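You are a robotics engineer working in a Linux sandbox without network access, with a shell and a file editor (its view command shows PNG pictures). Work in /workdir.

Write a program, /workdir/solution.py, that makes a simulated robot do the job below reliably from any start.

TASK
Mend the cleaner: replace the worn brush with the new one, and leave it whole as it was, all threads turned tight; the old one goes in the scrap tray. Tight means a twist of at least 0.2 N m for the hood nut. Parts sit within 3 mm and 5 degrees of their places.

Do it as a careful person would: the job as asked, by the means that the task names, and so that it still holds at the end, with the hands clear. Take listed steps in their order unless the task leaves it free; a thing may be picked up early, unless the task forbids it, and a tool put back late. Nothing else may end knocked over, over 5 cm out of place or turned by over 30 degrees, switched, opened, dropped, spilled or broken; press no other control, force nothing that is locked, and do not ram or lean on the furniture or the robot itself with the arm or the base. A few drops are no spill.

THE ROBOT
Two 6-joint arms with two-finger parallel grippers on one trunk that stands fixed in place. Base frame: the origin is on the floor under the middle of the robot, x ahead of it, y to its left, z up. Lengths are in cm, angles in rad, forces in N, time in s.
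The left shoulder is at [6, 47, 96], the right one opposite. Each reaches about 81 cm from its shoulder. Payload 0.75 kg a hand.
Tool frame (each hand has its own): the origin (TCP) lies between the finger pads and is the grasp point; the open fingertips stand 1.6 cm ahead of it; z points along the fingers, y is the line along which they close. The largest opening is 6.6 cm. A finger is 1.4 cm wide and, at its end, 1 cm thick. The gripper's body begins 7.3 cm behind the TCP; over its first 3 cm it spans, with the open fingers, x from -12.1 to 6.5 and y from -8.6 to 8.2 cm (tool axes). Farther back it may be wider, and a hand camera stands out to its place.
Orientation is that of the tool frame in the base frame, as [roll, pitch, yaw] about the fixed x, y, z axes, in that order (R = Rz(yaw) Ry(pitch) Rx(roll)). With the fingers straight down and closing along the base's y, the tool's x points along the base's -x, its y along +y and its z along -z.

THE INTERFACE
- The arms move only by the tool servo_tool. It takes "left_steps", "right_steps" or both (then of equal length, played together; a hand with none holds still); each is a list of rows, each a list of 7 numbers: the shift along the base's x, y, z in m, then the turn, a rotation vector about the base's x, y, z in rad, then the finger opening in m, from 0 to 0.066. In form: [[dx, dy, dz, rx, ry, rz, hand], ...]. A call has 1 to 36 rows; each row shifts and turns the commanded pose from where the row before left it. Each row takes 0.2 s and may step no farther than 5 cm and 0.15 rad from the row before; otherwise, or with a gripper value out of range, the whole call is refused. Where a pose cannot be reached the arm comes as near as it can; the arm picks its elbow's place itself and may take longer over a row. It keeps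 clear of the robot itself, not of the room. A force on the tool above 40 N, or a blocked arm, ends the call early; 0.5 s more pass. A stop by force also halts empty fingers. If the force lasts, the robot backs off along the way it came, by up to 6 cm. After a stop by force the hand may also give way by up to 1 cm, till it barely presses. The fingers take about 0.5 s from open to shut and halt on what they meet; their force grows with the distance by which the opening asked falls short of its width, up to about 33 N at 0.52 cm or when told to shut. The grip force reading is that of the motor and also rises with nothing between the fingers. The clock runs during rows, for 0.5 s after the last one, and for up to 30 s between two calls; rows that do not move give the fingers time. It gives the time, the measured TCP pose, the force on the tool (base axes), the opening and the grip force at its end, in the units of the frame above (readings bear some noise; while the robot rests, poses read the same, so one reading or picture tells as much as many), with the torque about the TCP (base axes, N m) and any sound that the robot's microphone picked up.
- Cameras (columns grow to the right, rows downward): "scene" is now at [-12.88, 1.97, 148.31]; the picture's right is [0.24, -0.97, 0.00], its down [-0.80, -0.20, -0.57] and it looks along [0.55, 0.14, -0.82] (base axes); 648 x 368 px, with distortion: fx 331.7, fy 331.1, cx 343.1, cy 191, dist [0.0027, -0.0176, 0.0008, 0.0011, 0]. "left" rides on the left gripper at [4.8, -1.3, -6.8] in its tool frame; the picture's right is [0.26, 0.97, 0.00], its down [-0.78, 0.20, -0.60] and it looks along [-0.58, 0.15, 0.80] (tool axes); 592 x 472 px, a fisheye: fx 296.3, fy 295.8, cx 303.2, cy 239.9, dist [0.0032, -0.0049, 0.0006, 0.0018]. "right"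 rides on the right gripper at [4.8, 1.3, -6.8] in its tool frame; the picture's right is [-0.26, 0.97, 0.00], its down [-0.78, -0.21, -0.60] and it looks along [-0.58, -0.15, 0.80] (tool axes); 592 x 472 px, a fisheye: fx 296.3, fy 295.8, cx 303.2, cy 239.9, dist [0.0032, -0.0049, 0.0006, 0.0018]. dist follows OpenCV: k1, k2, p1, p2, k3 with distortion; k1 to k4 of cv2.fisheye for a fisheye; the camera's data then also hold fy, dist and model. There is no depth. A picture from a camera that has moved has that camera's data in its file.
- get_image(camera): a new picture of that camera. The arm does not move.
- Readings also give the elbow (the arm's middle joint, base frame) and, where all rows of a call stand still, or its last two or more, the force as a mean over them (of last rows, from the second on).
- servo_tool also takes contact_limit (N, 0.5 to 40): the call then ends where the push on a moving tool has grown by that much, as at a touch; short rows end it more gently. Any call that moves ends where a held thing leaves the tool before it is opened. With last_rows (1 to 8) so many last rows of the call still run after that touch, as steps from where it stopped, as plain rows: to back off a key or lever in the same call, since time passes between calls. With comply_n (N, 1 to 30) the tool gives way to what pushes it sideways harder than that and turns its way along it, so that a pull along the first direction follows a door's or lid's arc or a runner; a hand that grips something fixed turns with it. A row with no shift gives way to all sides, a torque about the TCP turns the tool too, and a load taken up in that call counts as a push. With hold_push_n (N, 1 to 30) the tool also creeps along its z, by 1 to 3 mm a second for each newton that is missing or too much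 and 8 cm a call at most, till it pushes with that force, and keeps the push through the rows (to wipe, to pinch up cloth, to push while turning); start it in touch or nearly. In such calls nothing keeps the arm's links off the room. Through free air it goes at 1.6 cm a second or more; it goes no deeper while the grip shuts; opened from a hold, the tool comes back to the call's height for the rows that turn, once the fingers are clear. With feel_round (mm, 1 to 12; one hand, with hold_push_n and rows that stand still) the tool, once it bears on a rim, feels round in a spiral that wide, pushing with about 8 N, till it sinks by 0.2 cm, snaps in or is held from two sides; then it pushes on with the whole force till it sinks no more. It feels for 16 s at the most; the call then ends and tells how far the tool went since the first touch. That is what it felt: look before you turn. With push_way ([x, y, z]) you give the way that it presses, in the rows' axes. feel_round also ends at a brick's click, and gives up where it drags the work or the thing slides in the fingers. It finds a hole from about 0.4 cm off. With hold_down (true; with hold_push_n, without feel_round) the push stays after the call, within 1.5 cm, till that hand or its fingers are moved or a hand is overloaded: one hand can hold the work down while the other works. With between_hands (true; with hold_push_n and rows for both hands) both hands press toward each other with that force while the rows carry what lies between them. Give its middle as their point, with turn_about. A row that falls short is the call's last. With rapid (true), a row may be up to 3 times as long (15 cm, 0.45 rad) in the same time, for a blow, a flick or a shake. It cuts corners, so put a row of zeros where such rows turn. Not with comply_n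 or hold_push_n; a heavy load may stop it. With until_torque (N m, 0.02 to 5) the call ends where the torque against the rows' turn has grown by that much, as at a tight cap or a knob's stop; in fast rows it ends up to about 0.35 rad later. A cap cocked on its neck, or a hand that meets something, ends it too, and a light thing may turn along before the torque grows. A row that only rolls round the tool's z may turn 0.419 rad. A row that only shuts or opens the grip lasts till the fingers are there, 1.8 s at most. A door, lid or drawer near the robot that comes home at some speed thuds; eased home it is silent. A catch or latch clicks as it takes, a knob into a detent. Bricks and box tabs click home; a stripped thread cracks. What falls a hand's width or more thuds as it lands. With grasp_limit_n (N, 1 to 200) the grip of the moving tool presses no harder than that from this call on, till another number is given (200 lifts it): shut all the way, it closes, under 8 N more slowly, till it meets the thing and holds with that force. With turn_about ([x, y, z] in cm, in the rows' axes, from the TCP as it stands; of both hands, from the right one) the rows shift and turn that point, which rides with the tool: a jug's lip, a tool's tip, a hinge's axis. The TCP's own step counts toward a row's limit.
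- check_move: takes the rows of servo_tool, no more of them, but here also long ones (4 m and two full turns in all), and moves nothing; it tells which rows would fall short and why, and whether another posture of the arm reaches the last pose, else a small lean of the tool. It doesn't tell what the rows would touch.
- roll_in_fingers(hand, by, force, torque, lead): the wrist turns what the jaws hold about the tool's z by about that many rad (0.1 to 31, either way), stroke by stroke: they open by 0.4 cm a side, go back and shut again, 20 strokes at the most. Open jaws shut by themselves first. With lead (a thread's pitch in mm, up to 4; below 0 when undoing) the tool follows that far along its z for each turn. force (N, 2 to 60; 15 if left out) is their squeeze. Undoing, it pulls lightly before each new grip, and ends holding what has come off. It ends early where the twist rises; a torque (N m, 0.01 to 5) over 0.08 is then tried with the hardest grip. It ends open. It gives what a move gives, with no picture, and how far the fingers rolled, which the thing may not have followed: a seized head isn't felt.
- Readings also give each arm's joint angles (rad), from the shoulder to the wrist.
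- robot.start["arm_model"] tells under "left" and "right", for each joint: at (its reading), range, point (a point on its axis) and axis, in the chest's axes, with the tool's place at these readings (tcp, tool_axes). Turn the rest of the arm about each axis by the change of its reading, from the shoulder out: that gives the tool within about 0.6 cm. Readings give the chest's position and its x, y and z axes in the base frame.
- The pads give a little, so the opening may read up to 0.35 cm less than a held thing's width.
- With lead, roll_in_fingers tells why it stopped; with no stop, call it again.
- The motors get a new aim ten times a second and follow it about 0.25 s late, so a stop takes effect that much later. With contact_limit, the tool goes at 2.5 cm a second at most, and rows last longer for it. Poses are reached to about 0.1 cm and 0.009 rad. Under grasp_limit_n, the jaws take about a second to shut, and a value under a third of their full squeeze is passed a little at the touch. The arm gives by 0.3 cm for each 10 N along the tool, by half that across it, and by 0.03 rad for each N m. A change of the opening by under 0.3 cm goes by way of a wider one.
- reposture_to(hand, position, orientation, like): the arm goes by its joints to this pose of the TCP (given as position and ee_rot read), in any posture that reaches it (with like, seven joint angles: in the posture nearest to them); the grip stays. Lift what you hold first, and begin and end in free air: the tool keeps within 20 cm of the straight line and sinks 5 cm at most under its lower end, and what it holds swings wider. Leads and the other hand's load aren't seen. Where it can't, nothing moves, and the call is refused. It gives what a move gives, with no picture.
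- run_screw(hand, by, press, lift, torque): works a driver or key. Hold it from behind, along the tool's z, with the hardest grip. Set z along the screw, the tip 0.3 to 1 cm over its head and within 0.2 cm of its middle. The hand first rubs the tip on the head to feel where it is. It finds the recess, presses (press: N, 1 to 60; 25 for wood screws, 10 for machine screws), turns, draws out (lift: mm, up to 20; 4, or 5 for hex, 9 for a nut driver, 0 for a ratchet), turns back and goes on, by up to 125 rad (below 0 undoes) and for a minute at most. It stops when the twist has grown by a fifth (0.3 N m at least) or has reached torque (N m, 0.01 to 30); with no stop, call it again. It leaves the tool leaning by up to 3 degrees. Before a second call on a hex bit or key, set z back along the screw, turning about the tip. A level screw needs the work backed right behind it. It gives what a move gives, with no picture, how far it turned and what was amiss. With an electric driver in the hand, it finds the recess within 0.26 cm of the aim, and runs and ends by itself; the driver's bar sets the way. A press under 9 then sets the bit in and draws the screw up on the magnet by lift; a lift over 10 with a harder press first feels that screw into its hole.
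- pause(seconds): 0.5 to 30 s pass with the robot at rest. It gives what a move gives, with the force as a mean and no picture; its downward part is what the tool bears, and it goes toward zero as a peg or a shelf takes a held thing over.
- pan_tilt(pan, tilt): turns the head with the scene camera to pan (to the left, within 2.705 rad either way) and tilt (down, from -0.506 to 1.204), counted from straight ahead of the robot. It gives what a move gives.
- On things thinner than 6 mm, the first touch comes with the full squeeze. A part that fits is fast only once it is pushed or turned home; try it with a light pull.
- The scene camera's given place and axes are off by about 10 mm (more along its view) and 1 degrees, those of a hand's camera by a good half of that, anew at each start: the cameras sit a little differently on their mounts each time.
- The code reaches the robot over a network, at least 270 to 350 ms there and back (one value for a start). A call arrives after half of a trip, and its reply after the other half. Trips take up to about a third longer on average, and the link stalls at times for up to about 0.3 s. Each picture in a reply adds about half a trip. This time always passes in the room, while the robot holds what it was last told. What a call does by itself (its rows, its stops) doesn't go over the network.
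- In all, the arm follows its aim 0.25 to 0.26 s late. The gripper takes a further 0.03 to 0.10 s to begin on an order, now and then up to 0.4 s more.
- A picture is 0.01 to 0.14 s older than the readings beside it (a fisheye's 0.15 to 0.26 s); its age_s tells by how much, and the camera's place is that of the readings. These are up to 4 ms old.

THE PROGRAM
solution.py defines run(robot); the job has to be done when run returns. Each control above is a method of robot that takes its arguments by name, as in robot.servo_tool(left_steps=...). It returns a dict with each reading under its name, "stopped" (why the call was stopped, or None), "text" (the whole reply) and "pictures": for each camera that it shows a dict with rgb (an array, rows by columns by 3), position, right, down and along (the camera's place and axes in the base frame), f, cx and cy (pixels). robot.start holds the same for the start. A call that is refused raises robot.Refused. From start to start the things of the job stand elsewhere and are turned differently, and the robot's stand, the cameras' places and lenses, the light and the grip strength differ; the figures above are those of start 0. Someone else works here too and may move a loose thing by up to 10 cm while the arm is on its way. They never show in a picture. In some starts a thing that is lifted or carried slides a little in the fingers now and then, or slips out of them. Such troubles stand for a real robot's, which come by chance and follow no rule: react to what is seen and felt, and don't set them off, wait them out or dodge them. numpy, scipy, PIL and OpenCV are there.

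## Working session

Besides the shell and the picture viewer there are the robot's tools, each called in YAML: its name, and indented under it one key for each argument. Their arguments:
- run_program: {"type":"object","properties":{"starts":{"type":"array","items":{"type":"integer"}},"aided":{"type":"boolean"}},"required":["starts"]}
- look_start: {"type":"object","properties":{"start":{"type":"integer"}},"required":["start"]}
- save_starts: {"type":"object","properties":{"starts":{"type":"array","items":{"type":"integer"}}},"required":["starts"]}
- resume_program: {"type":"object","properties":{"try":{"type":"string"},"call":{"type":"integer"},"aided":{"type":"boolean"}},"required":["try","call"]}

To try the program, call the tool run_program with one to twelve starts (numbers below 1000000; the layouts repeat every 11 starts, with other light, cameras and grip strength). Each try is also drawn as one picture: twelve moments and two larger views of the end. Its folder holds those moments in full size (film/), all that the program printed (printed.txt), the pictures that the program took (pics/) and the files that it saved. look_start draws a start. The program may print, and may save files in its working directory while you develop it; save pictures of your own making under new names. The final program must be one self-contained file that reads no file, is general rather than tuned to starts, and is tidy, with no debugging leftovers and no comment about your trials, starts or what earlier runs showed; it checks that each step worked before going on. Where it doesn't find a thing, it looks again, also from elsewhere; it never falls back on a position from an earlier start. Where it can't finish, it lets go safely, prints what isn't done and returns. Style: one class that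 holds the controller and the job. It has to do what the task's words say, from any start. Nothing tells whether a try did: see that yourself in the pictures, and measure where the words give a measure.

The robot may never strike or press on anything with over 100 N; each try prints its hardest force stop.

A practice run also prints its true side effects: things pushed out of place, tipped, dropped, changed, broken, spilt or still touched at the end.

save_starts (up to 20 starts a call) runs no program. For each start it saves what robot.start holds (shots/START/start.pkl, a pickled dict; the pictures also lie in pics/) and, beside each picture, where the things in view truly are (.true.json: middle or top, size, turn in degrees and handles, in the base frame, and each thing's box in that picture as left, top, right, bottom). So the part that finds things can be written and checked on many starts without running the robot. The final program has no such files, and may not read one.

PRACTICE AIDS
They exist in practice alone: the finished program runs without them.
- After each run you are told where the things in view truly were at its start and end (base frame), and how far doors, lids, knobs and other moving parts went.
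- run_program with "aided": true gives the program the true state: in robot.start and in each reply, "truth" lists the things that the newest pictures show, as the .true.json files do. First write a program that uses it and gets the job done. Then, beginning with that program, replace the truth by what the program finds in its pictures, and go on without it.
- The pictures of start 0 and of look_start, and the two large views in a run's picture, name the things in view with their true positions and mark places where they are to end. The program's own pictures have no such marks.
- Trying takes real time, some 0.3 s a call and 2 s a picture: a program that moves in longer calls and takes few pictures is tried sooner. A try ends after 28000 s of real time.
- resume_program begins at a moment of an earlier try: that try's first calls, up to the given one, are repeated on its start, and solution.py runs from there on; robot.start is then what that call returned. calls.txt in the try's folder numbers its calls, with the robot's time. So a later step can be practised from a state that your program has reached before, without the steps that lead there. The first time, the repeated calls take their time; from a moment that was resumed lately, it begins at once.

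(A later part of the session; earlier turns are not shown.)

```bash
cd /workdir; sed -n 760,1100p dev/mender.py
```

```text
        """
        picture = picture or self.take_picture()
        self.doubt[:6, :6] += spread(*(0.0005 + 0.004 * np.abs(self.joints - self.last_seen_from)))
        self.last_seen_from = self.joints
        hand, jacobian = self.kinematics(self.joints, self.mount[:3, 3])
        expected, axes = hand @ self.mount, hand[:3, :3].T
        effects = np.c_[jacobian, np.eye(6)[:, :3], np.r_[np.cross(UP, expected[:3, 3]), UP],
                        np.c_[axes, 0 * axes].T, np.c_[np.cross(axes, expected[:3, 3] - hand[:3, 3]), axes].T]
        before = effects @ self.doubt @ effects.T + spread(*[0.03] * 3, *[0.0012] * 3)
        after = self.fit_cleaner(picture, before, reach, expected)
        if picture["match"] < FAIR_MATCH:
            picture["pose"] = expected
            after = self.fit_cleaner(picture, before, 2 * reach)
        if picture["match"] < FAIR_MATCH:
            picture["pose"] = expected
        else:
            gain = self.doubt @ effects.T @ inv(before)
            change = gain @ between(expected, picture["pose"])
            self.doubt -= gain @ (before - after) @ gain.T
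            self.offsets += change[:6]
            self.stand = upright(*change[6:10]) @ self.stand
            self.flange = self.flange @ frame(change[10:13], change[13:])
        if self.held:
            self.measure_held(picture)
        return picture

    def measure_held(self, picture):
        """Fits the held part's pose in the fingers, also where it has slid."""
        thing, start, fits = self.held, self.held.pose, []
        for along, deeper in product((0, -0.5, 0.5), (0, 0.4, 0.8)):
            thing.pose = frame((along, 0, deeper)) @ start
            fits.append((self.fit(picture, PLAY["fixed"], [thing], 10)[1], thing.pose))
            if fits[-1][0] > GOOD_MATCH:
                break
        thing.match, pose = max(fits, key=lambda fit: fit[0])
        thing.pose = pose if thing.match > FAIR_MATCH else start

    # ---- Finding

    def find_cleaner(self):
        """Finds the cleaner from the head, then closely from the hand. Failing that, tries from other places."""
        pan, tilt = self.robot.start["head pan, tilt"]
        for turn in (0.0, 0.15, -0.15, 0.5, -0.5, 0.9, -0.9):
            if turn:
                self.stand_by("left")
                self.robot.pan_tilt(pan=pan + turn, tilt=tilt)
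            if self.sight_cleaner_from_head() and self.sight_cleaner_from_hand(np.clip(4 * turn, -1, 1)):
                return
        raise RuntimeError("the cleaner wasn't found")

    def sight_cleaner_from_head(self):
        """Tries the largest red patches for the guard, and sets the cleaner's axes by the one whose edges fit."""
        self.reset_model(np.eye(4))
        picture = self.take_picture("scene")
        given = picture["pose"]
        red = self.colours(picture, *self.things)["red"]
        _, _, stats, middles = cv2.connectedComponentsWithStats((red > 0.5).astype(np.uint8))
        for u, v in middles[1:][np.argsort(-stats[1:, cv2.CC_STAT_AREA])[:4]]:
            picture["pose"] = given
            ray = np.array([(u - picture["cx"]) / picture["f"], (v - picture["cy"]) / picture["fy"], 1])
            centres = apply(given, np.arange(60, 130, 3)[:, None] * ray)[:, None] + grid(-0.4 * UP, (0.8, 0.8, 0), 0.4)
            poses = self.search(picture, red, self.guard, centres.reshape(-1, 3),
                                [upright(yaw=yaw) for yaw in np.arange(0, np.pi, 0.1)])
            if not poses:
                continue
            pose = poses[0] @ upright(yaw=np.pi if apply(inv(poses[0]), self.pivots[1])[1] < 0 else 0)
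            picture["pose"] = self.guard.home @ inv(pose) @ given
            self.fit_cleaner(picture, spread(20, 20, 20, 1e-4, 1e-4, 0.2), 6, shifts=np.outer((0, -1.5, 1.5), (1, 0, 0)))
            if picture["match"] > FAIR_MATCH:
                self.reset_model(picture["pose"] @ inv(given))
                return True
        return False

    def sight_cleaner_from_hand(self, turn):
        """Corrects the cleaner's axes by the guard, then calibrates the arm's model on several views of the cleaner."""
        self.swing(upright(-5, 3, CLEANER_TOP + 10, turn) @ DOWN)
        picture = self.take_picture()
        centres = grid(self.guard.home[:3, 3], (7, 7, 0), 0.5)[:, None] + grid(0, (0, 0, 6), 1)
        poses = self.search(picture, self.colours(picture, *self.things)["red"], self.guard, centres.reshape(-1, 3),
                            [upright(yaw=yaw) for yaw in np.linspace(-0.24, 0.24, 9)])
        if not poses:
            return False
        picture["pose"] = self.guard.home @ inv(poses[0]) @ picture["pose"]
        ray = unit(self.guard.home[:3, 3] - picture["pose"][:3, 3])
        shifts = [depth * ray + (x, 0, 0) for depth, x in product((1.5, 0, 3, -1.5), sorted(np.linspace(-3, 3, 11), key=abs))]
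        self.fit_cleaner(picture, spread(3, 3, 3, 0.06, 0.06, 0.06), 14, shifts=shifts)
        if picture["match"] < GOOD_MATCH:
            return False
        seen = picture["pose"] @ inv(self.mount)
        self.stand = frame(seen[:3, 3] - self.hand[:3, 3]) @ self.stand
        shifts = self.kinematics(self.joints)[1][:3]
        self.doubt[:6, :6] = inv(inv(self.doubt[:6, :6]) + shifts.T @ shifts / TIP_ERROR ** 2)
        self.look(picture=picture)
        for x, y, z, yaw in ((-3, -1, 6, 1.2), (3, -1, 5, 2.2), (-3, 4, 4, -0.8)):
            self.swing(upright(x, y, CLEANER_TOP + z, yaw) @ DOWN)
            picture = self.look(reach=10)
            if picture["match"] < GOOD_MATCH:
                self.glide(frame(UP * 5) @ self.hand)
                return False
        return True

    def scene_view(self):
        """A picture from the head with the arm out of the way. The head's pose is fitted to the cleaner anew."""
        self.travel(ASIDE)
        picture = self.take_picture("scene")
        self.fit_cleaner(picture, spread(1.2, 1.2, 1.2, 0.015, 0.015, 0.015), 3, self.stand @ self.given_pose(picture))
        if picture["match"] > FAIR_MATCH:
            self.head = picture["pose"] @ inv(self.given_pose(picture))
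        picture["pose"] = self.head @ self.given_pose(picture)
        return picture

    def map_bench(self, picture):
        """Notes where a picture from the head shows the bench bare. Returns where it shows something unknown."""
        bare = self.seen_at(picture, self.colours(picture)["bench"], BENCH)
        self.free = np.where(np.isnan(bare), self.free, bare > 0.5)
        return np.isfinite(bare) & ~self.free

    def try_at(self, thing, place, pose, picture):
        """Supposes a thing at a pose, fits it to a picture from there and tells the match."""
        self.note(thing, place, pose)
        match = self.fit(picture, PLAY["fixed"], [thing], 7 if picture["model"] == "fisheye" else 3)[1]
        sunk = min(gap_between(placed(piece, thing.pose), self.base.pieces[0]) for piece in thing.pieces) < -0.7
        return 0.0 if sunk else match

    def guesses(self, thing, picture, far):
        """Places and poses at which a picture may show a loose thing, the plainest first."""
        place, known = thing.place, thing.pose
        colour = self.colours(picture, thing)[thing.colour]
        if place in LOOSE:
            yield place, known
            for pose in self.search(picture, colour, thing, grid(known[:3, 3], (2.4, 2.4, 0), 0.3),
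                                    fanned(thing, frame(-known[:3, 3]) @ known, 0.4))[:1]:
                yield place, pose
        if not far:
            return
        bench, base = grid(0, (32, 24, 0), 0.4), corners_of(self.base).max(0)
        bench = bench[np.any(np.abs(bench[:, :2]) > base[:2] + [-1.5, 0.8], 1) & ~self.foreign[KDTree(BENCH).query(bench)[1]]]
        hits = self.search(picture, colour, thing, bench, fanned(thing, upright(yaw=yaw_of(known)), QUARTER))
        for pose in hits[:None if thing.fallen else 2]:
            yield "bench", pose
        if not thing.fallen:
            return
        regions = [(colour, hit, (2.4, 2.4, 0)) for hit in hits]
        if picture["model"] == "fisheye":
            yield "astray", thing.home
            under = [other for other in self.things if other.place in ("fixed", "cleaner") and not other.round]
            colours = self.colours(picture, thing, *under)["any"]
            regions += [(colours, frame(thing.seat * UP), (8, 4, 0))] if thing.round else [
                (colours, frame(height * UP), (3, 4, 0)) for height in (thing.seat, thing.entry)]
        for (image, middle, reach), tilt in product(regions, thing.tilts):
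            attitudes = fanned(thing, upright(yaw=yaw_of(middle)) @ resting(thing, tilt), QUARTER if thing.round else 0.3)
            for pose in self.search(picture, image, thing, grid(middle[:3, 3], reach, 0.3), attitudes)[:1 + 2 * thing.round]:
                yield "astray", pose

    def spot(self, thing, picture, far=True):
        """Seeks a loose thing in a picture, in doubt where it was last. Tells whether it is seen."""
        place, known, fits = thing.place, thing.pose, []
        for guess in self.guesses(thing, picture, far):
            match = self.try_at(thing, *guess, picture)
            nearby = place in LOOSE and norm(between(known, thing.pose) * [1, 1, 1, 3, 3, 0]) < 2
            fits.append((match + nearby * (GOOD_MATCH - FAIR_MATCH), match, thing.place, thing.pose))
            if match > (CLOSE_MATCH if thing.fallen else SURE_MATCH):
                break
        merit, thing.match, *found = max(fits, key=lambda fit: fit[0], default=(0, 0))
        self.note(thing, *(found if merit > GOOD_MATCH else (place, known)))
        return merit > GOOD_MATCH

    def find(self, thing):
        """Makes sure of a loose thing's place from right over it. Where it isn't there, looks from elsewhere."""
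        if thing.place and self.sight(thing):
            return
        for lookout in ["here", "head", *LOOKOUTS]:
            if lookout in LOOKOUTS:
                self.travel(self.rolled(upright(*lookout[:2], CLEANER_TOP + 8) @ DOWN, lookout[2]))
            picture = self.scene_view() if lookout == "head" else self.look()
            for other in self.things:
                if other.place in LOOSE and other is not thing:
                    self.spot(other, picture, far=False)
            if self.spot(thing, picture) and self.sight(thing):
                return
        raise RuntimeError(f"the {thing.kind} wasn't found")

    def sight(self, thing):
        """Goes over a loose thing and looks at it, until it is seen where it was thought to be."""
        for _ in range(3):
            before = thing.pose
            self.travel(self.at_safe_height(frame(top_of(thing) + 7 * UP) @ DOWN))
            if not self.spot(thing, self.look()) or (thing.fallen and thing.match < GOOD_MATCH):
                break
            if norm(between(before, thing.pose)[:3]) < 2:
                return True
        self.note(thing, None, thing.pose)
        return False

    # ---- Planning

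    def room(self, hand, opening, ignore):
        """The least distance from the hand to the things but one; 0 where it would touch the bench."""
        own = [placed(piece, hand) for piece in HAND + self.fingers(FINGER_BULK, opening)]
        others = [placed(piece, thing.pose) for thing in self.things for piece in thing.pieces
                  if thing.place not in (None, "hand") and thing is not ignore]
        if min(piece["corners"][:, 2].min() for piece in own) < 0.3:
            return 0.0
        return min(gap_between(piece, other) for piece, other in product(own, others))

    def can_take(self, pose):
        """Whether the arm reaches a pose and the safe one above it, with some of the wrist's roll to spare."""
        postures = (self.solve(self.within_reach(goal), self.joints) for goal in (pose, self.at_safe_height(pose)))
        return all(joints is not None and abs(joints[5]) < ROLL_SPAN + 0.2 for joints in postures)

    def plainest(self, poses, thing, opening, axis=UP):
        """Of some poses of the hand at a thing, the one most along an axis that is in reach and clear of all else.

        None if there is no such pose.
        """
        def awkwardness(pose):
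            return (5 * norm(between(pose, self.within_reach(pose))[3:]) + np.arccos(np.clip(-pose[:3, 2] @ axis, -1, 1))
                    + 0.05 * norm(between(DOWN, pose)[3:]))

        cramped = []
        for pose in sorted((pose for pose in poses if -pose[2, 2] > np.cos(MAX_LEAN)), key=awkwardness):
            room = self.room(self.within_reach(pose), opening, thing)
            if room > 0.1 and self.can_take(pose):
                if room > 0.55:
                    return pose
                cramped.append((room, pose))
        return max(cramped, key=lambda option: option[0], default=(0, None))[1]

    @staticmethod
    def grip_pose(thing, yaw=0.0, lean=0.0):
        """The hand's pose in a thing's axes when it holds it."""
        height = np.interp(abs(lean), np.arange(len(thing.grips)) * np.pi / 4, thing.grips)
        aside = 0.05 if thing.kind == "nut" and abs(lean) < 0.2 else 0.35
        return upright(z=height, yaw=yaw) @ DOWN @ frame(turn=(0, lean, 0)) @ frame((-aside, 0, 0.4 - FINGERTIP))

    @staticmethod
    def turns(thing):
        """The turns about its z that leave a thing's shape as it is."""
        return np.arange(24) * np.pi / 12 if thing.round else (0, np.pi)

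    def choose_grip(self, thing, pose):
        """The hand's pose in the axes of a thing at a pose, or None. Takes a tipped part so that it can be set up."""
        steps = (len(thing.grips) - 1) * 8
        grips = [pose @ self.grip_pose(thing, yaw, lean / 10) for yaw, lean in product(self.turns(thing), range(-steps, steps + 1))]
        hand = self.plainest(grips, thing, thing.width + 1.6, UP if thing is self.worn_brush else pose[:3, 2])
        return None if hand is None else inv(pose) @ hand

    def choose_turn(self, places, tilts=((0, 0),)):
        """A pose for the held part at one of some places, turned as suits the hand, and as upright as the grip allows.

        A part that has to lie is laid with its top towards the arm, from where it can be taken to be set up.
        """
        thing = self.held
        for tilt, place in product(tilts, places):
            poses = [place @ upright(yaw=yaw) @ resting(thing, tilt) for yaw in self.turns(thing)]
            hands = [self.hand_for(pose) for pose in poses if abs(pose[2, 2]) > 0.5 or pose[1, 2] > 0.3]
            hand = self.plainest(hands, thing, thing.width + 1.6)
            if hand is not None:
                return hand @ thing.pose
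        raise RuntimeError(f"the hand has no room to put the {thing.kind} down")

    def parking_places(self, thing, wanted=None):
        """Bare places, well off a wanted thing, where the hand can put a part down and take it up again; near ones first."""
        size, boxes = corners_of(thing).max(0)[:2], []
        for other in self.things:
            pose = other.parking if other.place in ("cleaner", "hand") else other.pose
            if other.place and other is not thing and pose is not None:
                corners, extra = apply(pose, other.pieces[0]["corners"])[:, :2], 4.0 * (other is wanted)
                boxes.append((corners.min(0) - extra, corners.max(0) + extra))
        spots = sorted(product(BENCH[self.free], (0,) if thing.round else (0, -QUARTER)),
                       key=lambda spot: norm(spot[0] - (0, 11, 0)) - 6 * spot[1] + 3 * max(0, 2 - spot[0][1]))
        for margin, (centre, yaw) in product((2.2, 1.4), spots):
            half = (size[::-1] if yaw else size) + margin
            if (np.any(np.all(np.abs(BENCH[~self.free] - centre)[:, :2] < half, 1))
                    or any(np.all((low < centre[:2] + half) & (high > centre[:2] - half)) for low, high in boxes)):
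                continue
            pose = upright(*centre, yaw)
            hand = pose @ self.grip_pose(thing)
            if norm(between(hand, self.within_reach(hand))[3:]) < 0.06 and self.room(hand, thing.width + 1.6, thing) > 0.7:
                yield pose

    def plan_drag(self, thing, level):
        """The shortest shift over the bare bench that takes a loose thing to where, lying level, it can be gripped."""
        others = [placed(piece, other.pose) for other in self.things for piece in other.pieces
                  if other.place and other is not thing]
        for shift in sorted(grid(0, (12, 12, 0), 2), key=lambda shift: norm(shift) + 0.2 * abs(shift @ level[:3, 0]))[1:]:
            way = [placed(thing.pieces[0], frame(share * shift) @ thing.pose) for share in (0.25, 0.5, 0.75, 1)]
            if (min(gap_between(piece, other) for piece, other in product(way, others)) > -0.2
                    and not self.foreign[KDTree(BENCH).query(way[-1]["corners"])[1]].any()):
                grip = self.choose_grip(thing, frame(shift) @ level)
                if grip is not None and self.room(frame(shift) @ level @ grip, thing.width + 1.6, thing) > 0.55:
                    return shift + 0.7 * unit(shift)
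        raise RuntimeError(f"the hand has no room at the {thing.kind}")

    # ---- Handling

    def hand_for(self, pose):
        return pose @ inv(self.held.pose)

    def close_on(self, thing, force):
        """Shuts the fingers on a thing and tells how it sits between them."""
        self.set_fingers(0, force)
        if not self.is_holding(thing):
            raise RuntimeError(f"the fingers missed the {thing.kind}")
        pose = inv(self.hand) @ thing.pose
        pose[1, 3] = 0
        return pose @ upright(yaw=np.arctan2(-pose[1, 0], pose[1, 1])) if thing.round else pose

    def let_go(self, thing, place, pose):
        """Eases the push, opens the fingers and notes where the part now is."""
        self.send([self.joints] * 2)
        self.set_fingers(thing.width + 1.6)
        self.note(thing, place, pose)

    def pick(self, thing):
        """Takes up a part from the cleaner or from where it lies."""
        for _ in range(TRIES):
            self.set_fingers(thing.width + 1.6)
            if thing.place != "cleaner":
                self.find(thing)
            grip = self.choose_grip(thing, thing.pose)
            if grip is not None:
                break
            self.make_room(thing)
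        else:
            raise RuntimeError(f"the hand has no room at the {thing.kind}")
        depth = top_of(thing)[2] - apply(thing.pose @ grip, FINGERTIP * UP)[2]
        self.travel(frame(UP * (depth + 1.2)) @ thing.pose @ grip)
        picture = self.look()
        if thing.place in LOOSE:
            self.confirm(thing, picture)
        self.settle(frame(UP * (depth + 0.6)) @ thing.pose @ grip, 0.25, 0.4)
        self.settle(thing.pose @ grip, 0.15, 0.2)
        self.note(thing, "hand", self.close_on(thing, GENTLE_GRIP))
        self.rise()
        self.look()

    def make_room(self, thing):
        """Moves a parked part that keeps the hand from a thing. Failing that, draws the thing into the open."""
        for other in (*self.nuts, self.bridge, self.guard, self.new_brush, self.hood):
            if other.place == "bench" and other is not thing and self.choose_grip(other, other.pose) is not None:
```

```bash
cd /workdir; sed -n 1100,1440p dev/mender.py; cat dev/dbg.py
```

```text
            if other.place == "bench" and other is not thing and self.choose_grip(other, other.pose) is not None:
                other.place = None
                helps = self.choose_grip(thing, thing.pose) is not None and list(islice(self.parking_places(other, thing), 1))
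                other.place = "bench"
                if helps:
                    self.pick(other)
                    self.park(other, thing)
                    return
        self.drag(thing)

    def drag(self, thing):
        """Draws a loose thing out of a cramped place, or off what it leans on, with the fingertips on its top."""
        top, size = top_of(thing), np.ptp(corners_of(thing), 0)
        level = thing.pose if thing.round else upright(*top[:2], 0, yaw_of(thing.pose))
        shift, opening = self.plan_drag(thing, level), 0.4 * size[0]
        touch = self.plainest([upright(*top, yaw_of(level) + yaw + QUARTER) @ DOWN @ frame(turn=(0, lean, 0))
                               @ frame((-0.4, 0, -FINGERTIP)) for yaw, lean in product(self.turns(thing), (0, -0.3, 0.3, -0.6, 0.6))],
                              thing, opening)
        if touch is None or thing.place not in LOOSE or thing.pose[2, 3] > 3:
            raise RuntimeError(f"the hand has no room at the {thing.kind}")
        self.set_fingers(opening)
        self.travel(frame(UP * 2) @ touch)
        self.confirm(thing, self.look())
        self.settle(frame(UP * 0.8) @ touch, 0.15, 0.4)
        press = UP * (apply(level, corners_of(thing))[:, 2].max() - top[2] - 1.3)
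        for goal in (press, shift + press, shift + 2 * UP):
            self.glide(frame(goal) @ touch, pace=0.5, free=False)
        self.note(thing, "astray", frame(shift) @ level)
        thing.fallen = True

    def confirm(self, thing, picture):
        """Makes sure that a loose thing is still where it was last seen."""
        before = thing.pose
        if not self.spot(thing, picture) or norm(between(before, thing.pose) * [1, 1, 1, 3, 3, 0]) > 1:
            raise RuntimeError(f"the {thing.kind} has moved")

    def put_down(self, places, support=None):
        """Puts the held part down at one of some places on the bench or on a support."""
        thing = self.held
        pose = self.choose_turn(places, thing.tilts[:None if thing.round else 1])
        self.travel(frame(UP * 3.5) @ self.hand_for(pose))
        picture = self.look()
        if support:
            self.confirm(support, picture)
        self.glide(frame(UP * -0.4) @ self.hand_for(pose), pace=0.6, free=False)
        self.let_go(thing, "bench", frame(between(pose, self.world_pose(thing))[:3] * [1, 1, 0]) @ pose)
        self.rise()

    def park(self, thing, wanted=None):
        """Stands the held part where the bench is bare now. A tipped one may have to be laid down and taken anew."""
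        for _ in range(TRIES):
            picture = self.take_picture("scene")
            for other in (self.tray, self.new_brush):
                if other.place == "bench":
                    self.spot(other, picture)
            self.map_bench(picture)
            self.put_down(list(islice(self.parking_places(thing, wanted), 0, 200, 5)))
            thing.fallen = thing.pose[2, 2] < 0.9
            self.spot(thing, self.look())
            if thing.pose[2, 2] > 0.9:
                return
            self.pick(thing)
        raise RuntimeError(f"the {thing.kind} couldn't be stood up")

    def straighten_grip(self, lean):
        """Parks the held part and takes it anew if the hand leans on it by more than an angle."""
        thing = self.held
        if -thing.pose[2, 2] < np.cos(lean):
            self.park(thing)
            self.pick(thing)

    def scrap(self, thing):
        """Puts the held part in the tray, and looks that it is there."""
        self.find(self.tray)
        self.put_down([self.tray.pose @ frame(0.4 * UP)], self.tray)
        picture = self.look()
        for loose in (self.tray, thing):
            self.spot(loose, picture)
        if np.abs(apply(inv(self.tray.pose), top_of(thing))[:2]).max() > 3.5:
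            raise RuntimeError(f"the {thing.kind} isn't in the tray")

    def misfit(self, pose):
        """How far the held part's holes are from where a pose would have them: aside and in height."""
        thing = self.held
        holes = [(x, 0, STUD_TOP - thing.entry if thing.kind == "hood" else 0) for x in ((0,) if thing.round else (-STUD_X, STUD_X))]
        errors = apply(self.world_pose(thing), holes) - apply(pose, holes)
        return norm(errors[:, :2], axis=1).max(), errors[:, 2].mean()

    def align(self, pose, aside, height):
        """Brings the held part to a pose, by looking and correcting."""
        for _ in range(8):
            self.look()
            errors = self.misfit(pose)
            if errors[0] < aside and abs(errors[1]) < height:
                return
            self.glide(self.hand_for(pose))

    def lower_to(self, pose):
        """Moves the held part straight down to a pose, as far as it goes, and tells how much is left."""
        self.glide(self.hand_for(pose), pace=0.5, free=False)
        return self.misfit(pose)[1]

    def fit_on(self, thing):
        """Slides the held part down its pins to its seat."""
        self.straighten_grip(0.6)
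        home = self.choose_turn([thing.home]) if thing.round else thing.home

        def at(height):
            return frame(UP * (height - thing.seat)) @ home

        self.travel(self.at_safe_height(self.hand_for(home)))
        self.set_fingers(0, FIRM_GRIP)
        if thing.kind == "hood":
            self.align(at(STUD_TOP + 1), 0.25, 0.6)
            self.glide(self.hand_for(at(thing.entry + 1.2)), pace=1.0, free=False)
        for _ in range(2 * TRIES):
            self.align(at(thing.entry + 0.5), 0.07, 0.25)
            if self.lower_to(at(thing.entry - 0.9)) < 0.6:
                break
            self.glide(self.hand_for(at(thing.entry + 0.5)), free=False)
        else:
            raise RuntimeError(f"the {thing.kind} didn't go on its pins")
        self.lower_to(at(thing.seat - 0.5))
        self.look()
        if self.misfit(home)[1] > 0.3:
            raise RuntimeError(f"the {thing.kind} didn't go down to its seat")
        self.let_go(thing, "cleaner", thing.home)
        self.rise()

    # ---- Nuts

    def rolled(self, pose, angle):
        """The pose, turned about the tool's z until the wrist's roll is at an angle."""
        reached = self.within_reach(pose)
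        return self.kinematics(np.r_[self.joints_for(reached)[:5], angle])[0]

    def grip_nut(self, nut, angle):
        """Takes hold of a nut on its stud with the wrist's roll at an angle."""
        grip = nut.home @ self.grip_pose(nut)
        if self.opening != nut.width + 1.6:
            self.set_fingers(nut.width + 1.6)
        self.travel(self.at_safe_height(self.rolled(grip, angle)))
        self.look()
        self.settle(self.rolled(grip, angle), 0.14, 0.25)
        return self.close_on(nut, FIRM_GRIP)

    def comes_off(self, nut, grip):
        """Pulls lightly on the gripped nut. One that follows is then in the hand."""
        start, jacobian = self.kinematics(self.joints)
        pull = PULL * GIVE * jacobian[2]
        self.send(self.joints + np.outer([0, 0.3, 0.7, 1, 1], pull) + np.sign(pull) * self.drive[2])
        if self.hand[2, 3] - start[2, 3] > 0.45 and self.is_holding(nut):
            self.note(nut, "hand", grip)
        return nut is self.held

    @staticmethod
    def advance(nut, angle):
        """Notes that a nut has gone along its thread by a turn of some angle."""
        nut.home = upright(nut.home[0, 3], 0, np.clip(nut.home[2, 3] + PITCH * angle / (2 * np.pi), nut.seat, nut.seat + THREAD))

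    def unscrew(self, nut):
        for _ in range(STROKES):
            grip = self.grip_nut(nut, -ROLL_SPAN)
            if not self.roll(ROLL_SPAN):
                raise RuntimeError(self.reading["stopped"])
            self.advance(nut, 2 * ROLL_SPAN)
            if nut.home[2, 3] > nut.seat + THREAD - PITCH and self.comes_off(nut, grip):
                self.rise()
                self.look()
                return
            self.let_go(nut, "cleaner", nut.home)
        raise RuntimeError("a nut didn't come off")

    def start_thread(self, nut):
        """Sets the held nut on its stud and turns it until a light pull no longer lifts it."""
        self.straighten_grip(0.15)
        self.advance(nut, np.inf)
        for _ in range(TRIES):
            top = nut.home @ upright(yaw=yaw_of(self.rolled(nut.home @ self.grip_pose(nut), ROLL_SPAN) @ nut.pose))
            self.travel(self.at_safe_height(self.hand_for(top)))
            self.set_fingers(0, FIRM_GRIP)
            self.align(frame(UP * 0.65) @ top, 0.07, 0.25)
            self.lower_to(frame(UP * -0.8) @ top)
            grip = nut.pose
            self.note(nut, "cleaner", nut.home)
            self.roll(-ROLL_SPAN, 0.25)
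            if not self.comes_off(nut, grip):
                self.advance(nut, -2 * ROLL_SPAN)
                self.let_go(nut, "cleaner", nut.home)
                return
        raise RuntimeError("a nut didn't take its thread")

    def twist(self):
        """The torque (N m) with which the wrist turns the held nut down."""
        return -np.dot(self.reading["left_moment"], self.forward(self.joints)[0][:3, 2])

    def turn_tight(self):
        """Turns the gripped nut on in small steps for as long as it resists. Tells whether it has come tight."""
        twists = [0.0] * 6
        for step in range(12):
            if self.command[5] < -ROLL_SPAN - 0.3 or (step > 3 and max(twists[-3:]) < SEATED_TORQUE):
                return False
            self.roll(self.command[5] - 0.04)
            twists.append(self.twist())
            if np.mean(twists[-2:]) > FULL_TORQUE:
                return True
        return np.mean(twists[-6:]) > TIGHT_TORQUE

    def tighten(self, nut):
        """Runs a nut down its thread, stroke by stroke. Tells whether it has come tight, and not short of its seat."""
        for _ in range(STROKES):
            self.grip_nut(nut, ROLL_SPAN)
            tight, stride = False, 0.2 if nut.home[2, 3] < nut.seat + 1.2 * PITCH else 2 * np.pi
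            while not tight and self.command[5] > -ROLL_SPAN + 0.01:
                free = self.roll(max(self.command[5] - stride, -ROLL_SPAN), 0.2, until_torque=JAM_TORQUE)
                if not self.is_holding(nut):
                    raise RuntimeError("the fingers slid off a nut")
                tight = (not free or self.twist() > SEATED_TORQUE) and self.turn_tight()
            seated = tight and nut.home[2, 3] < nut.seat + 3 * PITCH
            self.advance(nut, -np.inf if seated else -2 * ROLL_SPAN)
            self.let_go(nut, "cleaner", nut.home)
            if tight:
                self.rise()
                return seated
        return False

    def screw_on(self, nut):
        """Starts a nut and tightens it. One that jams or only spins is taken off and started again."""
        self.bring(nut, self.start_thread)
        if not self.persist(self.tighten, nut):
            raise RuntimeError("a nut didn't come tight on its seat")

    # ---- The job

    def persist(self, step, *arguments):
        """Does a step; after a mishap, begins it again."""
        for attempt in range(TRIES):
            try:
                if attempt:
                    self.recover()
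                return step(*arguments)
            except (RuntimeError, self.robot.Refused) as mishap:
                if attempt == TRIES - 1:
                    raise RuntimeError(mishap) from mishap
                self.mishap(mishap)

    def mishap(self, mishap):
        print(f"Trying again: {mishap}.")

    def recover(self):
        """Frees the hand after a mishap, and takes it up with what it still holds."""
        if self.held and not self.is_holding():
            self.note(self.held, None, self.world_pose(self.held))
        if not self.held:
            self.send([self.joints] * 2)
            self.set_fingers(self.opening or self.reading["left_finger_gap"] + 1.6)
        self.rise()

    def bring(self, thing, action):
        """Takes a part, unless it is in the hand, and does something with it."""
        if self.held and self.held is not thing:
            self.park(self.held, thing)
        if thing.kind == "nut" and thing.place == "cleaner":
            self.unscrew(thing)
        elif thing is not self.held:
            self.pick(thing)
        action(thing)

    def prepare(self):
        """Finds the cleaner, the tray and the new brush, and plans where the parts can wait."""
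        for side in ("right", "left"):
            self.stand_by(side)
        self.calibrate_camera()
        self.find_cleaner()
        picture = self.scene_view()
        for thing in (self.tray, self.new_brush):
            if not self.spot(thing, picture):
                self.find(thing)
        self.foreign = self.map_bench(picture)
        for thing in (self.hood, self.guard, self.bridge, *self.nuts):
            thing.parking = next(self.parking_places(thing), None)

    def tell_worn_brush(self):
        """Finds the one of the two uncovered brushes that has lost its golden colour."""
        for x, y, yaw in ((0, 6, -1.6), (0, -1, 1.6), (3, 4, -0.8)):
            self.travel(upright(x, y, CLEANER_TOP + 5, yaw) @ DOWN)
            picture = self.look()
            gold = self.colours(picture, self.base, *self.brushes)["gold"]
            ring = rim(1.1, 2.97, 0, 1, 36)[:, :3]
            shares = [np.nanmean([0, *self.seen_at(picture, gold, apply(brush.home, ring))]) for brush in self.brushes]
            if max(shares) > 0.4 and min(shares) < 0.5 * max(shares):
                self.worn_brush = self.brushes[np.argmin(shares)]
                vars(self.worn_brush).update(PARTS["worn brush"], kind="worn brush")
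                self.new_brush.home = self.worn_brush.home
                return
        raise RuntimeError("the worn brush couldn't be told from the good one")

    def inspect(self):
        """Looks over the finished cleaner, from the head and, in doubt, from the hand."""
        if self.scene_view()["match"] < GOOD_MATCH:
            self.travel(upright(-3, -1, CLEANER_TOP + 6, 1.2) @ DOWN)
            if self.look()["match"] < GOOD_MATCH:
                raise RuntimeError("the cleaner doesn't look whole")

    def withdraw(self):
        """Puts down what the hand still holds, and takes the arm away."""
        if self.held:
            self.park(self.held)
        self.stand_by("left")

    def steps(self):
        covers = (self.guard, self.hood, self.bridge)
        return [("find the cleaner, the new brush and the tray", self.prepare),
                *((f"take off the {part.kind}", self.bring, part, self.park) for part in (*self.nuts, *covers)),
                ("tell the worn brush from the good one", self.tell_worn_brush),
                ("put the worn brush in the tray", lambda: self.bring(self.worn_brush, self.scrap)),
                *((f"fit the {part.kind}", self.bring, part, self.fit_on) for part in (self.new_brush, *covers[::-1])),
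                *(("screw a nut on tight", self.screw_on, nut) for nut in self.nuts),
                ("check the cleaner", self.inspect)]

    def mend(self):
        """Does the job. Where a step fails for good, leaves things safe and tells what isn't done."""
        steps = self.steps()
        try:
            while steps:
                self.persist(*steps[0][1:])
                steps.pop(0)
            print("The cleaner is mended.")
        except RuntimeError as mishap:
            print(f"Stopped: {mishap}. Not done: {'; '.join(step[0] for step in steps)}.")
        try:
            self.persist(self.recover)
            self.persist(self.withdraw)
        except RuntimeError as mishap:
            print(f"The hand isn't clear: {mishap}.")


def run(robot):
    Mender(robot).mend()
import os
os.environ.setdefault('OMP_NUM_THREADS','1')
import sys, json, pickle, time, traceback, functools, warnings
from mender import *
import mender
np.set_printoptions(precision=2, suppress=True, linewidth=220)
CFG=json.load(open('/workdir/dev/cfg.json')) if os.path.exists('/workdir/dev/cfg.json') else {}
class Proxy:
    def __init__(s,r): s._r=r; s.calls=0; s.start=r.start; s.Refused=r.Refused; s.truth={}; s.on=None
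    def __getattr__(s,n):
        f=getattr(s._r,n)
        def g(*a,**k):
            s.calls+=1; out=f(*a,**k)
            if s.on: s.on(n,k,out)
            return out
        return g
def xyz(p,inv_ok=False): return np.r_[p[:3,3],np.degrees(np.arctan2(p[1,0],p[0,0]) if abs(p[2,2])>.5 else np.arctan2(p[1,2],p[0,2])),np.degrees(np.arccos(min(1,abs(p[2,2]))) if p[2,2]>-.9 or not inv_ok else np.arccos(p[2,2].clip(-1,1)))]
def overlay(m,pic,name):
    im=cv2.resize((255*(pic['rgb'][...,::-1]/255.)**0.8).astype(np.uint8),None,fx=1.5,fy=1.5,interpolation=cv2.INTER_CUBIC)
    sc=m.screens(pic)
    for t in m.things:
        if not t.place: continue
        P=m.world_pose(t,pic); pts=m.visible_edges(pic,t,P,sc)[0]
        if not len(pts): continue
        for u in project(pic,apply(inv(pic['pose'])@P,pts)):
            q=(u+.5)*1.5-.5; cv2.circle(im,(int(q[0]*16),int(q[1]*16)),14,{'hand':(255,0,255),'bench':(0,255,255),'astray':(0,128,255)}.get(t.place,(0,255,0)),-1,cv2.LINE_AA,4)
    cv2.imwrite(name,im,[cv2.IMWRITE_JPEG_QUALITY,80])
class Dbg(Mender):
    depth=0; lastpic=None; step=0
    def __init__(s,robot):
        s.logf=open('log.txt','w'); os.makedirs('ov',exist_ok=True); p=Proxy(robot); p.on=s.on_call; s.seen={}
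        if CFG.get('resume') and '/ov/' in CFG['resume']:
            import off; m,pic=off.load(CFG['resume']); s.__dict__.update(m.__dict__); p.calls=pic['n']; s.robot=p; s.reading=robot.start
        elif CFG.get('resume'):
            d=pickle.load(open(CFG['resume'],'rb')); p.calls=d.pop('calls'); p.start=d.pop('start'); s.__dict__.update(d); s.robot=p
            for t in s.things: vars(t).update(PARTS[t.kind])
        else: super().__init__(p)
    def say(s,*a): print(f"[{s.robot.calls:4d} {s.reading['t']:6.1f}]"+'  '*s.depth,*a,file=s.logf,flush=True)
    def on_call(s,n,k,out):
        snd=[l for l in out.get('text','').split('\n') if any(w in l.lower() for w in('sound','thud','click','crack','heard'))]
        if out.get('stopped') or snd: s.say('!!',n,out.get('stopped'),snd)
        if CFG.get('truth'):
            seen={}
            for t in out.get('truth') or []:
                if 'centre' not in t or t['name'] in('leaflet','hold-down bar'): continue
                c=np.array(t['centre'],float); nm=t['name']
                if nm=='brush hood' and not hasattr(s,'W'): s.W=inv(upright(*np.round(c[:2],1),74,np.pi/4))
                if hasattr(s,'W'): seen.setdefault(nm,[]).append((*np.round(apply(s.W,c),2).tolist(),round((t['yaw']+135+180)%360-180,1),t.get('tilt')))
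            for nm,v in seen.items():
                if s.seen.get(nm)!=v and 'solar' not in nm and not(s.held and s.held.kind.split()[-1] in nm and not CFG.get('truth')>1): s.say('   TRUE',nm,v)
                s.seen[nm]=v
    def state(s): return {k:v for k,v in s.__dict__.items() if k not in('robot','logf','lastpic','depth')}
    def ckpt(s):
        d=s.state(); d['calls']=s.robot.calls; d['start']={k:v for k,v in s.robot.start.items() if k!='pictures'}; pickle.dump(d,open(f'ck{s.step:02d}_{s.robot.calls}.pkl','wb')); s.say('== step',s.step)
    def take_picture(s,camera='left'):
        pic=super().take_picture(camera); pic['n']=s.robot.calls
        if CFG.get('pkl',1):
            d=s.state(); d['pic']={k:v for k,v in pic.items() if k not in('tone','rgb')}; d['png']=cv2.imencode('.png',pic['rgb'])[1]
            d['things']=[{k:v for k,v in vars(t).items() if k!='pieces'} for t in s.things]; d['held']=[t is s.held for t in s.things]
            for k in('base','hood','guard','bridge','nuts','brushes','new_brush','tray','worn_brush'): d.pop(k)
            pickle.dump(d,open(f"ov/{pic['n']:04d}.pkl",'wb'))
        return pic
    def look(s,*a,**k):
        h=s.hand; pic=super().look(*a,**k); d=between(h,s.hand)
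        s.say('look m=%.2f'%pic['match'],'hand',xyz(s.hand),'corr',d[:3],'%.1fdeg'%np.degrees(norm(d[3:])),*(['held m=%.2f'%s.held.match,s.held.pose[:3,3],np.degrees(between(DOWN,s.held.pose)[3:]) if not s.held.round else np.degrees(s.held.pose[:2,2]),'at',xyz(s.world_pose(s.held))] if s.held else []))
        overlay(s,pic,f"ov/{pic['n']:04d}.jpg"); return pic
    def spot(s,thing,pic,far=True):
        r=super().spot(thing,pic,far); s.say('spot',thing.kind,r,thing.place,'m=%.2f'%getattr(thing,'match',0),xyz(thing.pose,True)); overlay(s,pic,f"ov/{pic['n']:04d}.jpg"); return r
    def try_at(s,thing,place,pose,pic):
        r=super().try_at(thing,place,pose,pic)
        if r>.6 and thing.fallen or r<.75 and not thing.fallen: s.say('try',thing.kind,place,'m=%.2f'%r,xyz(thing.pose))
        return r
    def fit_cleaner(s,pic,*a,**k):
        r=super().fit_cleaner(pic,*a,**k)
        if k or pic['model']!='fisheye': s.say('fitc m=%.2f'%pic['match'],pic['pose'][:3,3]); overlay(s,pic,f"ov/{pic['n']:04d}.jpg")
        return r
    def search(s,*a,**k):
        t=time.process_time(); r=super().search(*a,**k); s.say('search',len(r),xyz(r[0]) if r else None,'%.1fs'%(time.process_time()-t)); return r
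    def follow(s,path,free=True):
        try: super().follow(path,free)
        finally:
            G=s.kinematics(path[-1])[0]; s.say('move' if free else 'push',len(path),xyz(G),'err',between(G,s.hand)[:3],'dq',1e3*(s.joints-path[-1]),'F',np.array(s.reading['left_force']),'gap',s.reading['left_finger_gap'])
    def roll(s,angle,*a,**k):
        r=super().roll(angle,*a,**k); s.say('roll',angle,k,'->%.3f'%s.joints[5],xyz(s.hand),'twist %.2f'%s.twist(),'gap',s.reading['left_finger_gap']); return r
    def set_fingers(s,o,*k):
        super().set_fingers(o,*k); s.say('fingers',o,k,s.reading['left_finger_gap'],s.reading['left_finger_force'],xyz(s.hand))
    def comes_off(s,nut,grip):
        z=s.hand[2,3]; r=super().comes_off(nut,grip); s.say('pull',r,'rise %.2f'%(s.hand[2,3]-z),'F',s.reading['left_force']); return r
    drop_at=None; carried=0
    def note(s,thing,place,pose):
        if place=='hand' and s.held is None and CFG.get('drop'):
            if not hasattr(s,'rng'): s.rng=np.random.default_rng(int(abs(s.robot.start['left_position'][0]*1e4+s.mount[0,3]*1e6))+CFG.get('seed',0))
            p=CFG['drop'].get(thing.kind,CFG['drop'].get('all',0))
            s.drop_at=s.rng.uniform(*CFG.get('span',(1,40))) if s.rng.random()<p and getattr(thing,'dropped_in',None)!=s.step else None; s.carried=0
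        super().note(thing,place,pose)
    def send(s,commands,**k):
        if s.held and s.drop_at is not None:
            p=s.forward(s.command)[0][:3,3]
            for i,c in enumerate(commands):
                q=s.forward(c)[0][:3,3]; s.carried+=norm(q-p)*(i>0); p=q
                if s.carried>s.drop_at and 0<i<len(commands)-3:
                    s.drop_at=None; rows=[]; s.held.dropped_in=s.step
                    for j,s.command in enumerate(commands[max(0,0):i+3]):
                        aim=s.aim_for(s.command); st,s.aim=between(s.aim,aim),aim
                        rows.append([*(st[:3]/100).tolist(),*st[3:].tolist(),min(6.6,s.held.width+.5)/100 if j>=i else 0.])
                    for f in range(0,len(rows),36): s.reading=s.robot.servo_tool(left_steps=rows[f:f+36])
                    s.say('DROP',s.held.kind,'after %.1f'%s.carried,'at',xyz(s.kinematics(commands[i])[0]@s.held.pose)); s.set_fingers(0); return False
        return super().send(commands,**k)
    def mishap(s,e): s.say('MISHAP',e); print('mishap',e)
    def steps(s):
        def wrap(i,f):
            def g(*a):
                if s.began!=i: s.began=s.step=i; s.ckpt()
                return f(*a)
            return g
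        s.began=-1
        return [(d,wrap(i,f),*a) for i,(d,f,*a) in enumerate(super().steps())][s.step:CFG.get('until',99)]
    def withdraw(s):
        s.say('== withdraw'); super().withdraw()
def traced(name):
    def g(s,*a,**k):
        s.say('>',name,*[x.kind for x in a if hasattr(x,'kind')]); s.depth+=1
        try: r=getattr(super(Dbg,s),name)(*a,**k)
        finally: s.depth-=1
        if name=='calibrate_camera': s.say('mount',s.mount[:3,3],cv2.Rodrigues(s.mount[:3,:3])[0].ravel().round(4).tolist())
        if name.startswith('sight'): s.say('stand',r,xyz(inv(s.stand)))
        if name=='tell_worn_brush': s.say('worn',xyz(s.worn_brush.home))
        return r
    setattr(Dbg,name,g)
for n in 'make_room drag park calibrate_camera sight_cleaner_from_head sight_cleaner_from_hand scene_view find plan_parking pick put_down scrap align fit_on unscrew start_thread tell_worn_brush tighten turn_tight'.split():
    if hasattr(Mender,n): traced(n)
def run(robot):
    t=time.time(); m=Dbg(robot)
    try:
        if CFG.get('exp'):
            import importlib; importlib.import_module(CFG['exp']).go(m)
        else: m.mend()
    except Exception as e:
        m.say(traceback.format_exc()); print('FAILED at step',m.step,repr(e))
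    print('calls',m.robot.calls,'t',m.reading['t'],'real %.0f'%(time.time()-t),'cpu %.0f'%time.process_time())
```

```bash
cd /workdir; ls runs | tail -40; cat dev/off.py; cat dev/sl; cat dev/ed.py; cat dev/raw.py; cat dev/mont.py; for r in runs/029*; do echo $r $(ls $r | tr '\n' ' ' | cut -c1-300); done; nproc
```

```text
026_start112
026_start113
026_start114
026_start115
026_start116
026_start117
026_start118
026_start119
026_start120
026_start121
026_start122
026_start123
027_start122
027_start124
027_start125
027_start126
027_start127
027_start128
027_start129
027_start130
027_start131
027_start132
027_start134
027_start135
028_start122
028_start124
028_start125
028_start129
029_start110
029_start114
029_start122
029_start124
029_start125
029_start126
029_start128
029_start129
029_start132
029_start136
029_start137
029_start138
import sys,pickle,glob; sys.path.insert(0,'/workdir/dev')
from mender import *
from dbg import overlay,xyz
def load(f,cls=Mender):
    d=pickle.load(open(f,'rb')); m=cls.__new__(cls); pic=d.pop('pic'); pic['rgb']=cv2.imdecode(d.pop('png'),1); pic['tone']=np.sqrt(pic['rgb'].astype(np.float32)/255+.01)
    th=[SimpleNamespace(**{**t,**PARTS[t['kind']]}) for t in d['things']]; held=[t for t,h in zip(th,d['held']) if h]
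    m.__dict__.update(d); m.things=th; m.held=held[0] if held else None
    m.base,m.hood,m.guard,m.bridge=th[:4]; m.nuts=th[4:6]; m.brushes=th[6:8]; m.new_brush,m.tray=th[8:10]
    for t in th:
        if not hasattr(t,'prior'): t.prior=t.pose
        if not hasattr(t,'fallen'): t.fallen=False
    m.worn_brush=next((t for t in th if t.kind=='worn brush'),None)
    if not hasattr(m,'foreign'): m.foreign=np.zeros(len(BENCH),bool)
    return m,pic
#!/bin/bash
# sl run from_call to_call
awk -v a=$2 -v b=$3 '{n=substr($0,2,4)+0} /^\[/ && n>=a && n<=b' /workdir/runs/$1/log.txt | grep -v "solar\|^  " | sed 's/dq \[[^]]*\]//; s/  */ /g; s/\[ /[/g' | cut -c1-${4:-200}
import re
class Ed:
    def __init__(s,f='/workdir/dev/body.py'): s.f=f; s.t=open(f).read()
    def rep(s,a,b):
        assert s.t.count(a)==1,(s.t.count(a),a); s.t=s.t.replace(a,b)
    def meth(s,name,new):
        m=re.search(r'(    @staticmethod\n|    @property\n)?    def %s\(.*?(?=\n    (?:def |@|# ----)|\n\n\ndef |\Z)'%name,s.t,re.S); assert m,name
        s.t=s.t[:m.start()]+(new.strip('\n')+'\n' if new else '')+s.t[m.end()+(0 if new else 1):]
    def save(s): open(s.f,'w').write(s.t)
import sys,pickle,cv2,numpy as np
# raw.py cols RUN:call ...   montage of raw pictures
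cols=int(sys.argv[1]); ims=[]
for a in sys.argv[2:]:
    r,c=a.split(':'); d=pickle.load(open(f'/workdir/runs/{r}/ov/{int(c):04d}.pkl','rb')); im=cv2.imdecode(d['png'],1)[...,::-1]
    im=(255*(im/255.)**.75).astype(np.uint8); o=np.zeros((472,648,3),np.uint8); o[:im.shape[0],:im.shape[1]]=im
    cv2.putText(o,a,(3,14),0,.45,(0,255,255)); ims.append(o)
while len(ims)%cols: ims.append(0*ims[0])
cv2.imwrite('/tmp/m.png',np.vstack([np.hstack(ims[i:i+cols]) for i in range(0,len(ims),cols)]))
import sys
from PIL import Image, ImageDraw
# mont.py out cols scale rot files...
out,cols,sc,rot=sys.argv[1],int(sys.argv[2]),float(sys.argv[3]),int(sys.argv[4])
ims=[]
for f in sys.argv[5:]:
    crop=None
    if ':' in f: f,c=f.split(':'); crop=tuple(map(int,c.split(',')))
    import glob; f=sorted(glob.glob(f))[0]
    im=Image.open(f).convert('RGB')
    if crop: im=im.crop(crop)
    im=im.resize((int(im.width*sc),int(im.height*sc)),Image.LANCZOS).rotate(rot,expand=True)
    ImageDraw.Draw(im).text((3,3),f.split('/')[-1],fill=(255,255,0))
    ims.append(im)
W=max(i.width for i in ims);H=max(i.height for i in ims)
m=Image.new('RGB',(W*cols,H*((len(ims)+cols-1)//cols)))
for k,i in enumerate(ims): m.paste(i,((k%cols)*W,(k//cols)*H))
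m.save(out)
runs/029_start110 calls.txt ck00_0.pkl ck01_21.pkl ck02_96.pkl ck03_173.pkl ck04_191.pkl ck05_210.pkl ck06_243.pkl ck07_245.pkl ck08_264.pkl ck09_288.pkl ck10_341.pkl ck11_381.pkl ck12_403.pkl ck13_504.pkl ck14_641.pkl film film.png log.txt ov pics printed.txt solution.py
runs/029_start114 calls.txt ck00_0.pkl ck01_21.pkl ck02_102.pkl ck03_184.pkl ck04_203.pkl ck05_236.pkl ck06_254.pkl ck07_256.pkl ck08_275.pkl ck09_297.pkl ck10_321.pkl ck11_363.pkl ck12_389.pkl ck13_497.pkl ck14_612.pkl film film.png log.txt ov pics printed.txt solution.py
runs/029_start122 calls.txt ck00_0.pkl ck01_30.pkl ck02_109.pkl ck03_192.pkl ck04_211.pkl ck05_234.pkl ck06_252.pkl ck07_254.pkl ck08_275.pkl ck09_303.pkl ck10_339.pkl ck11_371.pkl ck12_412.pkl ck13_529.pkl ck14_640.pkl film film.png log.txt ov pics printed.txt solution.py
runs/029_start124 calls.txt ck00_0.pkl ck01_21.pkl ck02_101.pkl ck03_175.pkl ck04_193.pkl ck05_212.pkl ck06_242.pkl ck07_244.pkl ck08_264.pkl ck09_288.pkl ck10_332.pkl ck11_364.pkl ck12_413.pkl ck13_553.pkl ck14_679.pkl film film.png log.txt ov pics printed.txt solution.py
runs/029_start125 calls.txt ck00_0.pkl ck01_26.pkl ck02_102.pkl ck03_180.pkl ck04_199.pkl ck05_218.pkl ck06_235.pkl ck07_237.pkl ck08_285.pkl ck09_307.pkl ck10_337.pkl ck11_369.pkl ck12_403.pkl ck13_508.pkl ck14_616.pkl film film.png log.txt ov pics printed.txt solution.py
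runs/029_start126 calls.txt ck00_0.pkl ck01_24.pkl ck02_103.pkl ck03_181.pkl ck04_199.pkl ck05_218.pkl film film.png log.txt ov pics printed.txt solution.py
runs/029_start128 calls.txt ck00_0.pkl ck01_21.pkl ck02_101.pkl ck03_178.pkl ck04_197.pkl ck05_216.pkl ck06_236.pkl ck07_239.pkl ck08_259.pkl ck09_285.pkl ck10_315.pkl ck11_341.pkl ck12_376.pkl ck13_479.pkl ck14_585.pkl film film.png log.txt ov pics printed.txt solution.py
runs/029_start129 calls.txt ck00_0.pkl ck01_21.pkl ck02_102.pkl ck03_179.pkl ck04_198.pkl ck05_219.pkl ck06_240.pkl ck07_242.pkl ck08_262.pkl ck09_290.pkl ck10_326.pkl ck11_365.pkl ck12_388.pkl ck13_494.pkl ck14_611.pkl film film.png log.txt ov pics printed.txt solution.py
runs/029_start132 calls.txt ck00_0.pkl ck01_21.pkl ck02_100.pkl ck03_176.pkl ck04_195.pkl ck05_213.pkl ck06_233.pkl ck07_235.pkl ck08_254.pkl ck09_286.pkl ck10_525.pkl ck11_551.pkl ck12_576.pkl ck13_690.pkl ck14_806.pkl film film.png log.txt ov pics printed.txt solution.py
runs/029_start136 calls.txt ck00_0.pkl ck01_26.pkl ck02_104.pkl ck03_182.pkl ck04_200.pkl ck05_220.pkl ck06_238.pkl ck07_240.pkl ck08_260.pkl ck09_285.pkl ck10_307.pkl ck11_340.pkl ck12_361.pkl ck13_479.pkl ck14_589.pkl film film.png log.txt ov pics printed.txt solution.py
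runs/029_start137 calls.txt ck00_0.pkl ck01_24.pkl ck02_105.pkl ck03_181.pkl ck04_198.pkl ck05_217.pkl film film.png log.txt ov pics printed.txt solution.py
runs/029_start138 calls.txt ck00_0.pkl ck01_24.pkl ck02_101.pkl ck03_177.pkl ck04_196.pkl ck05_214.pkl ck06_232.pkl ck07_234.pkl ck08_253.pkl ck09_276.pkl ck10_308.pkl ck11_338.pkl ck12_360.pkl ck13_469.pkl ck14_585.pkl film film.png log.txt ov pics printed.txt solution.py
2
```

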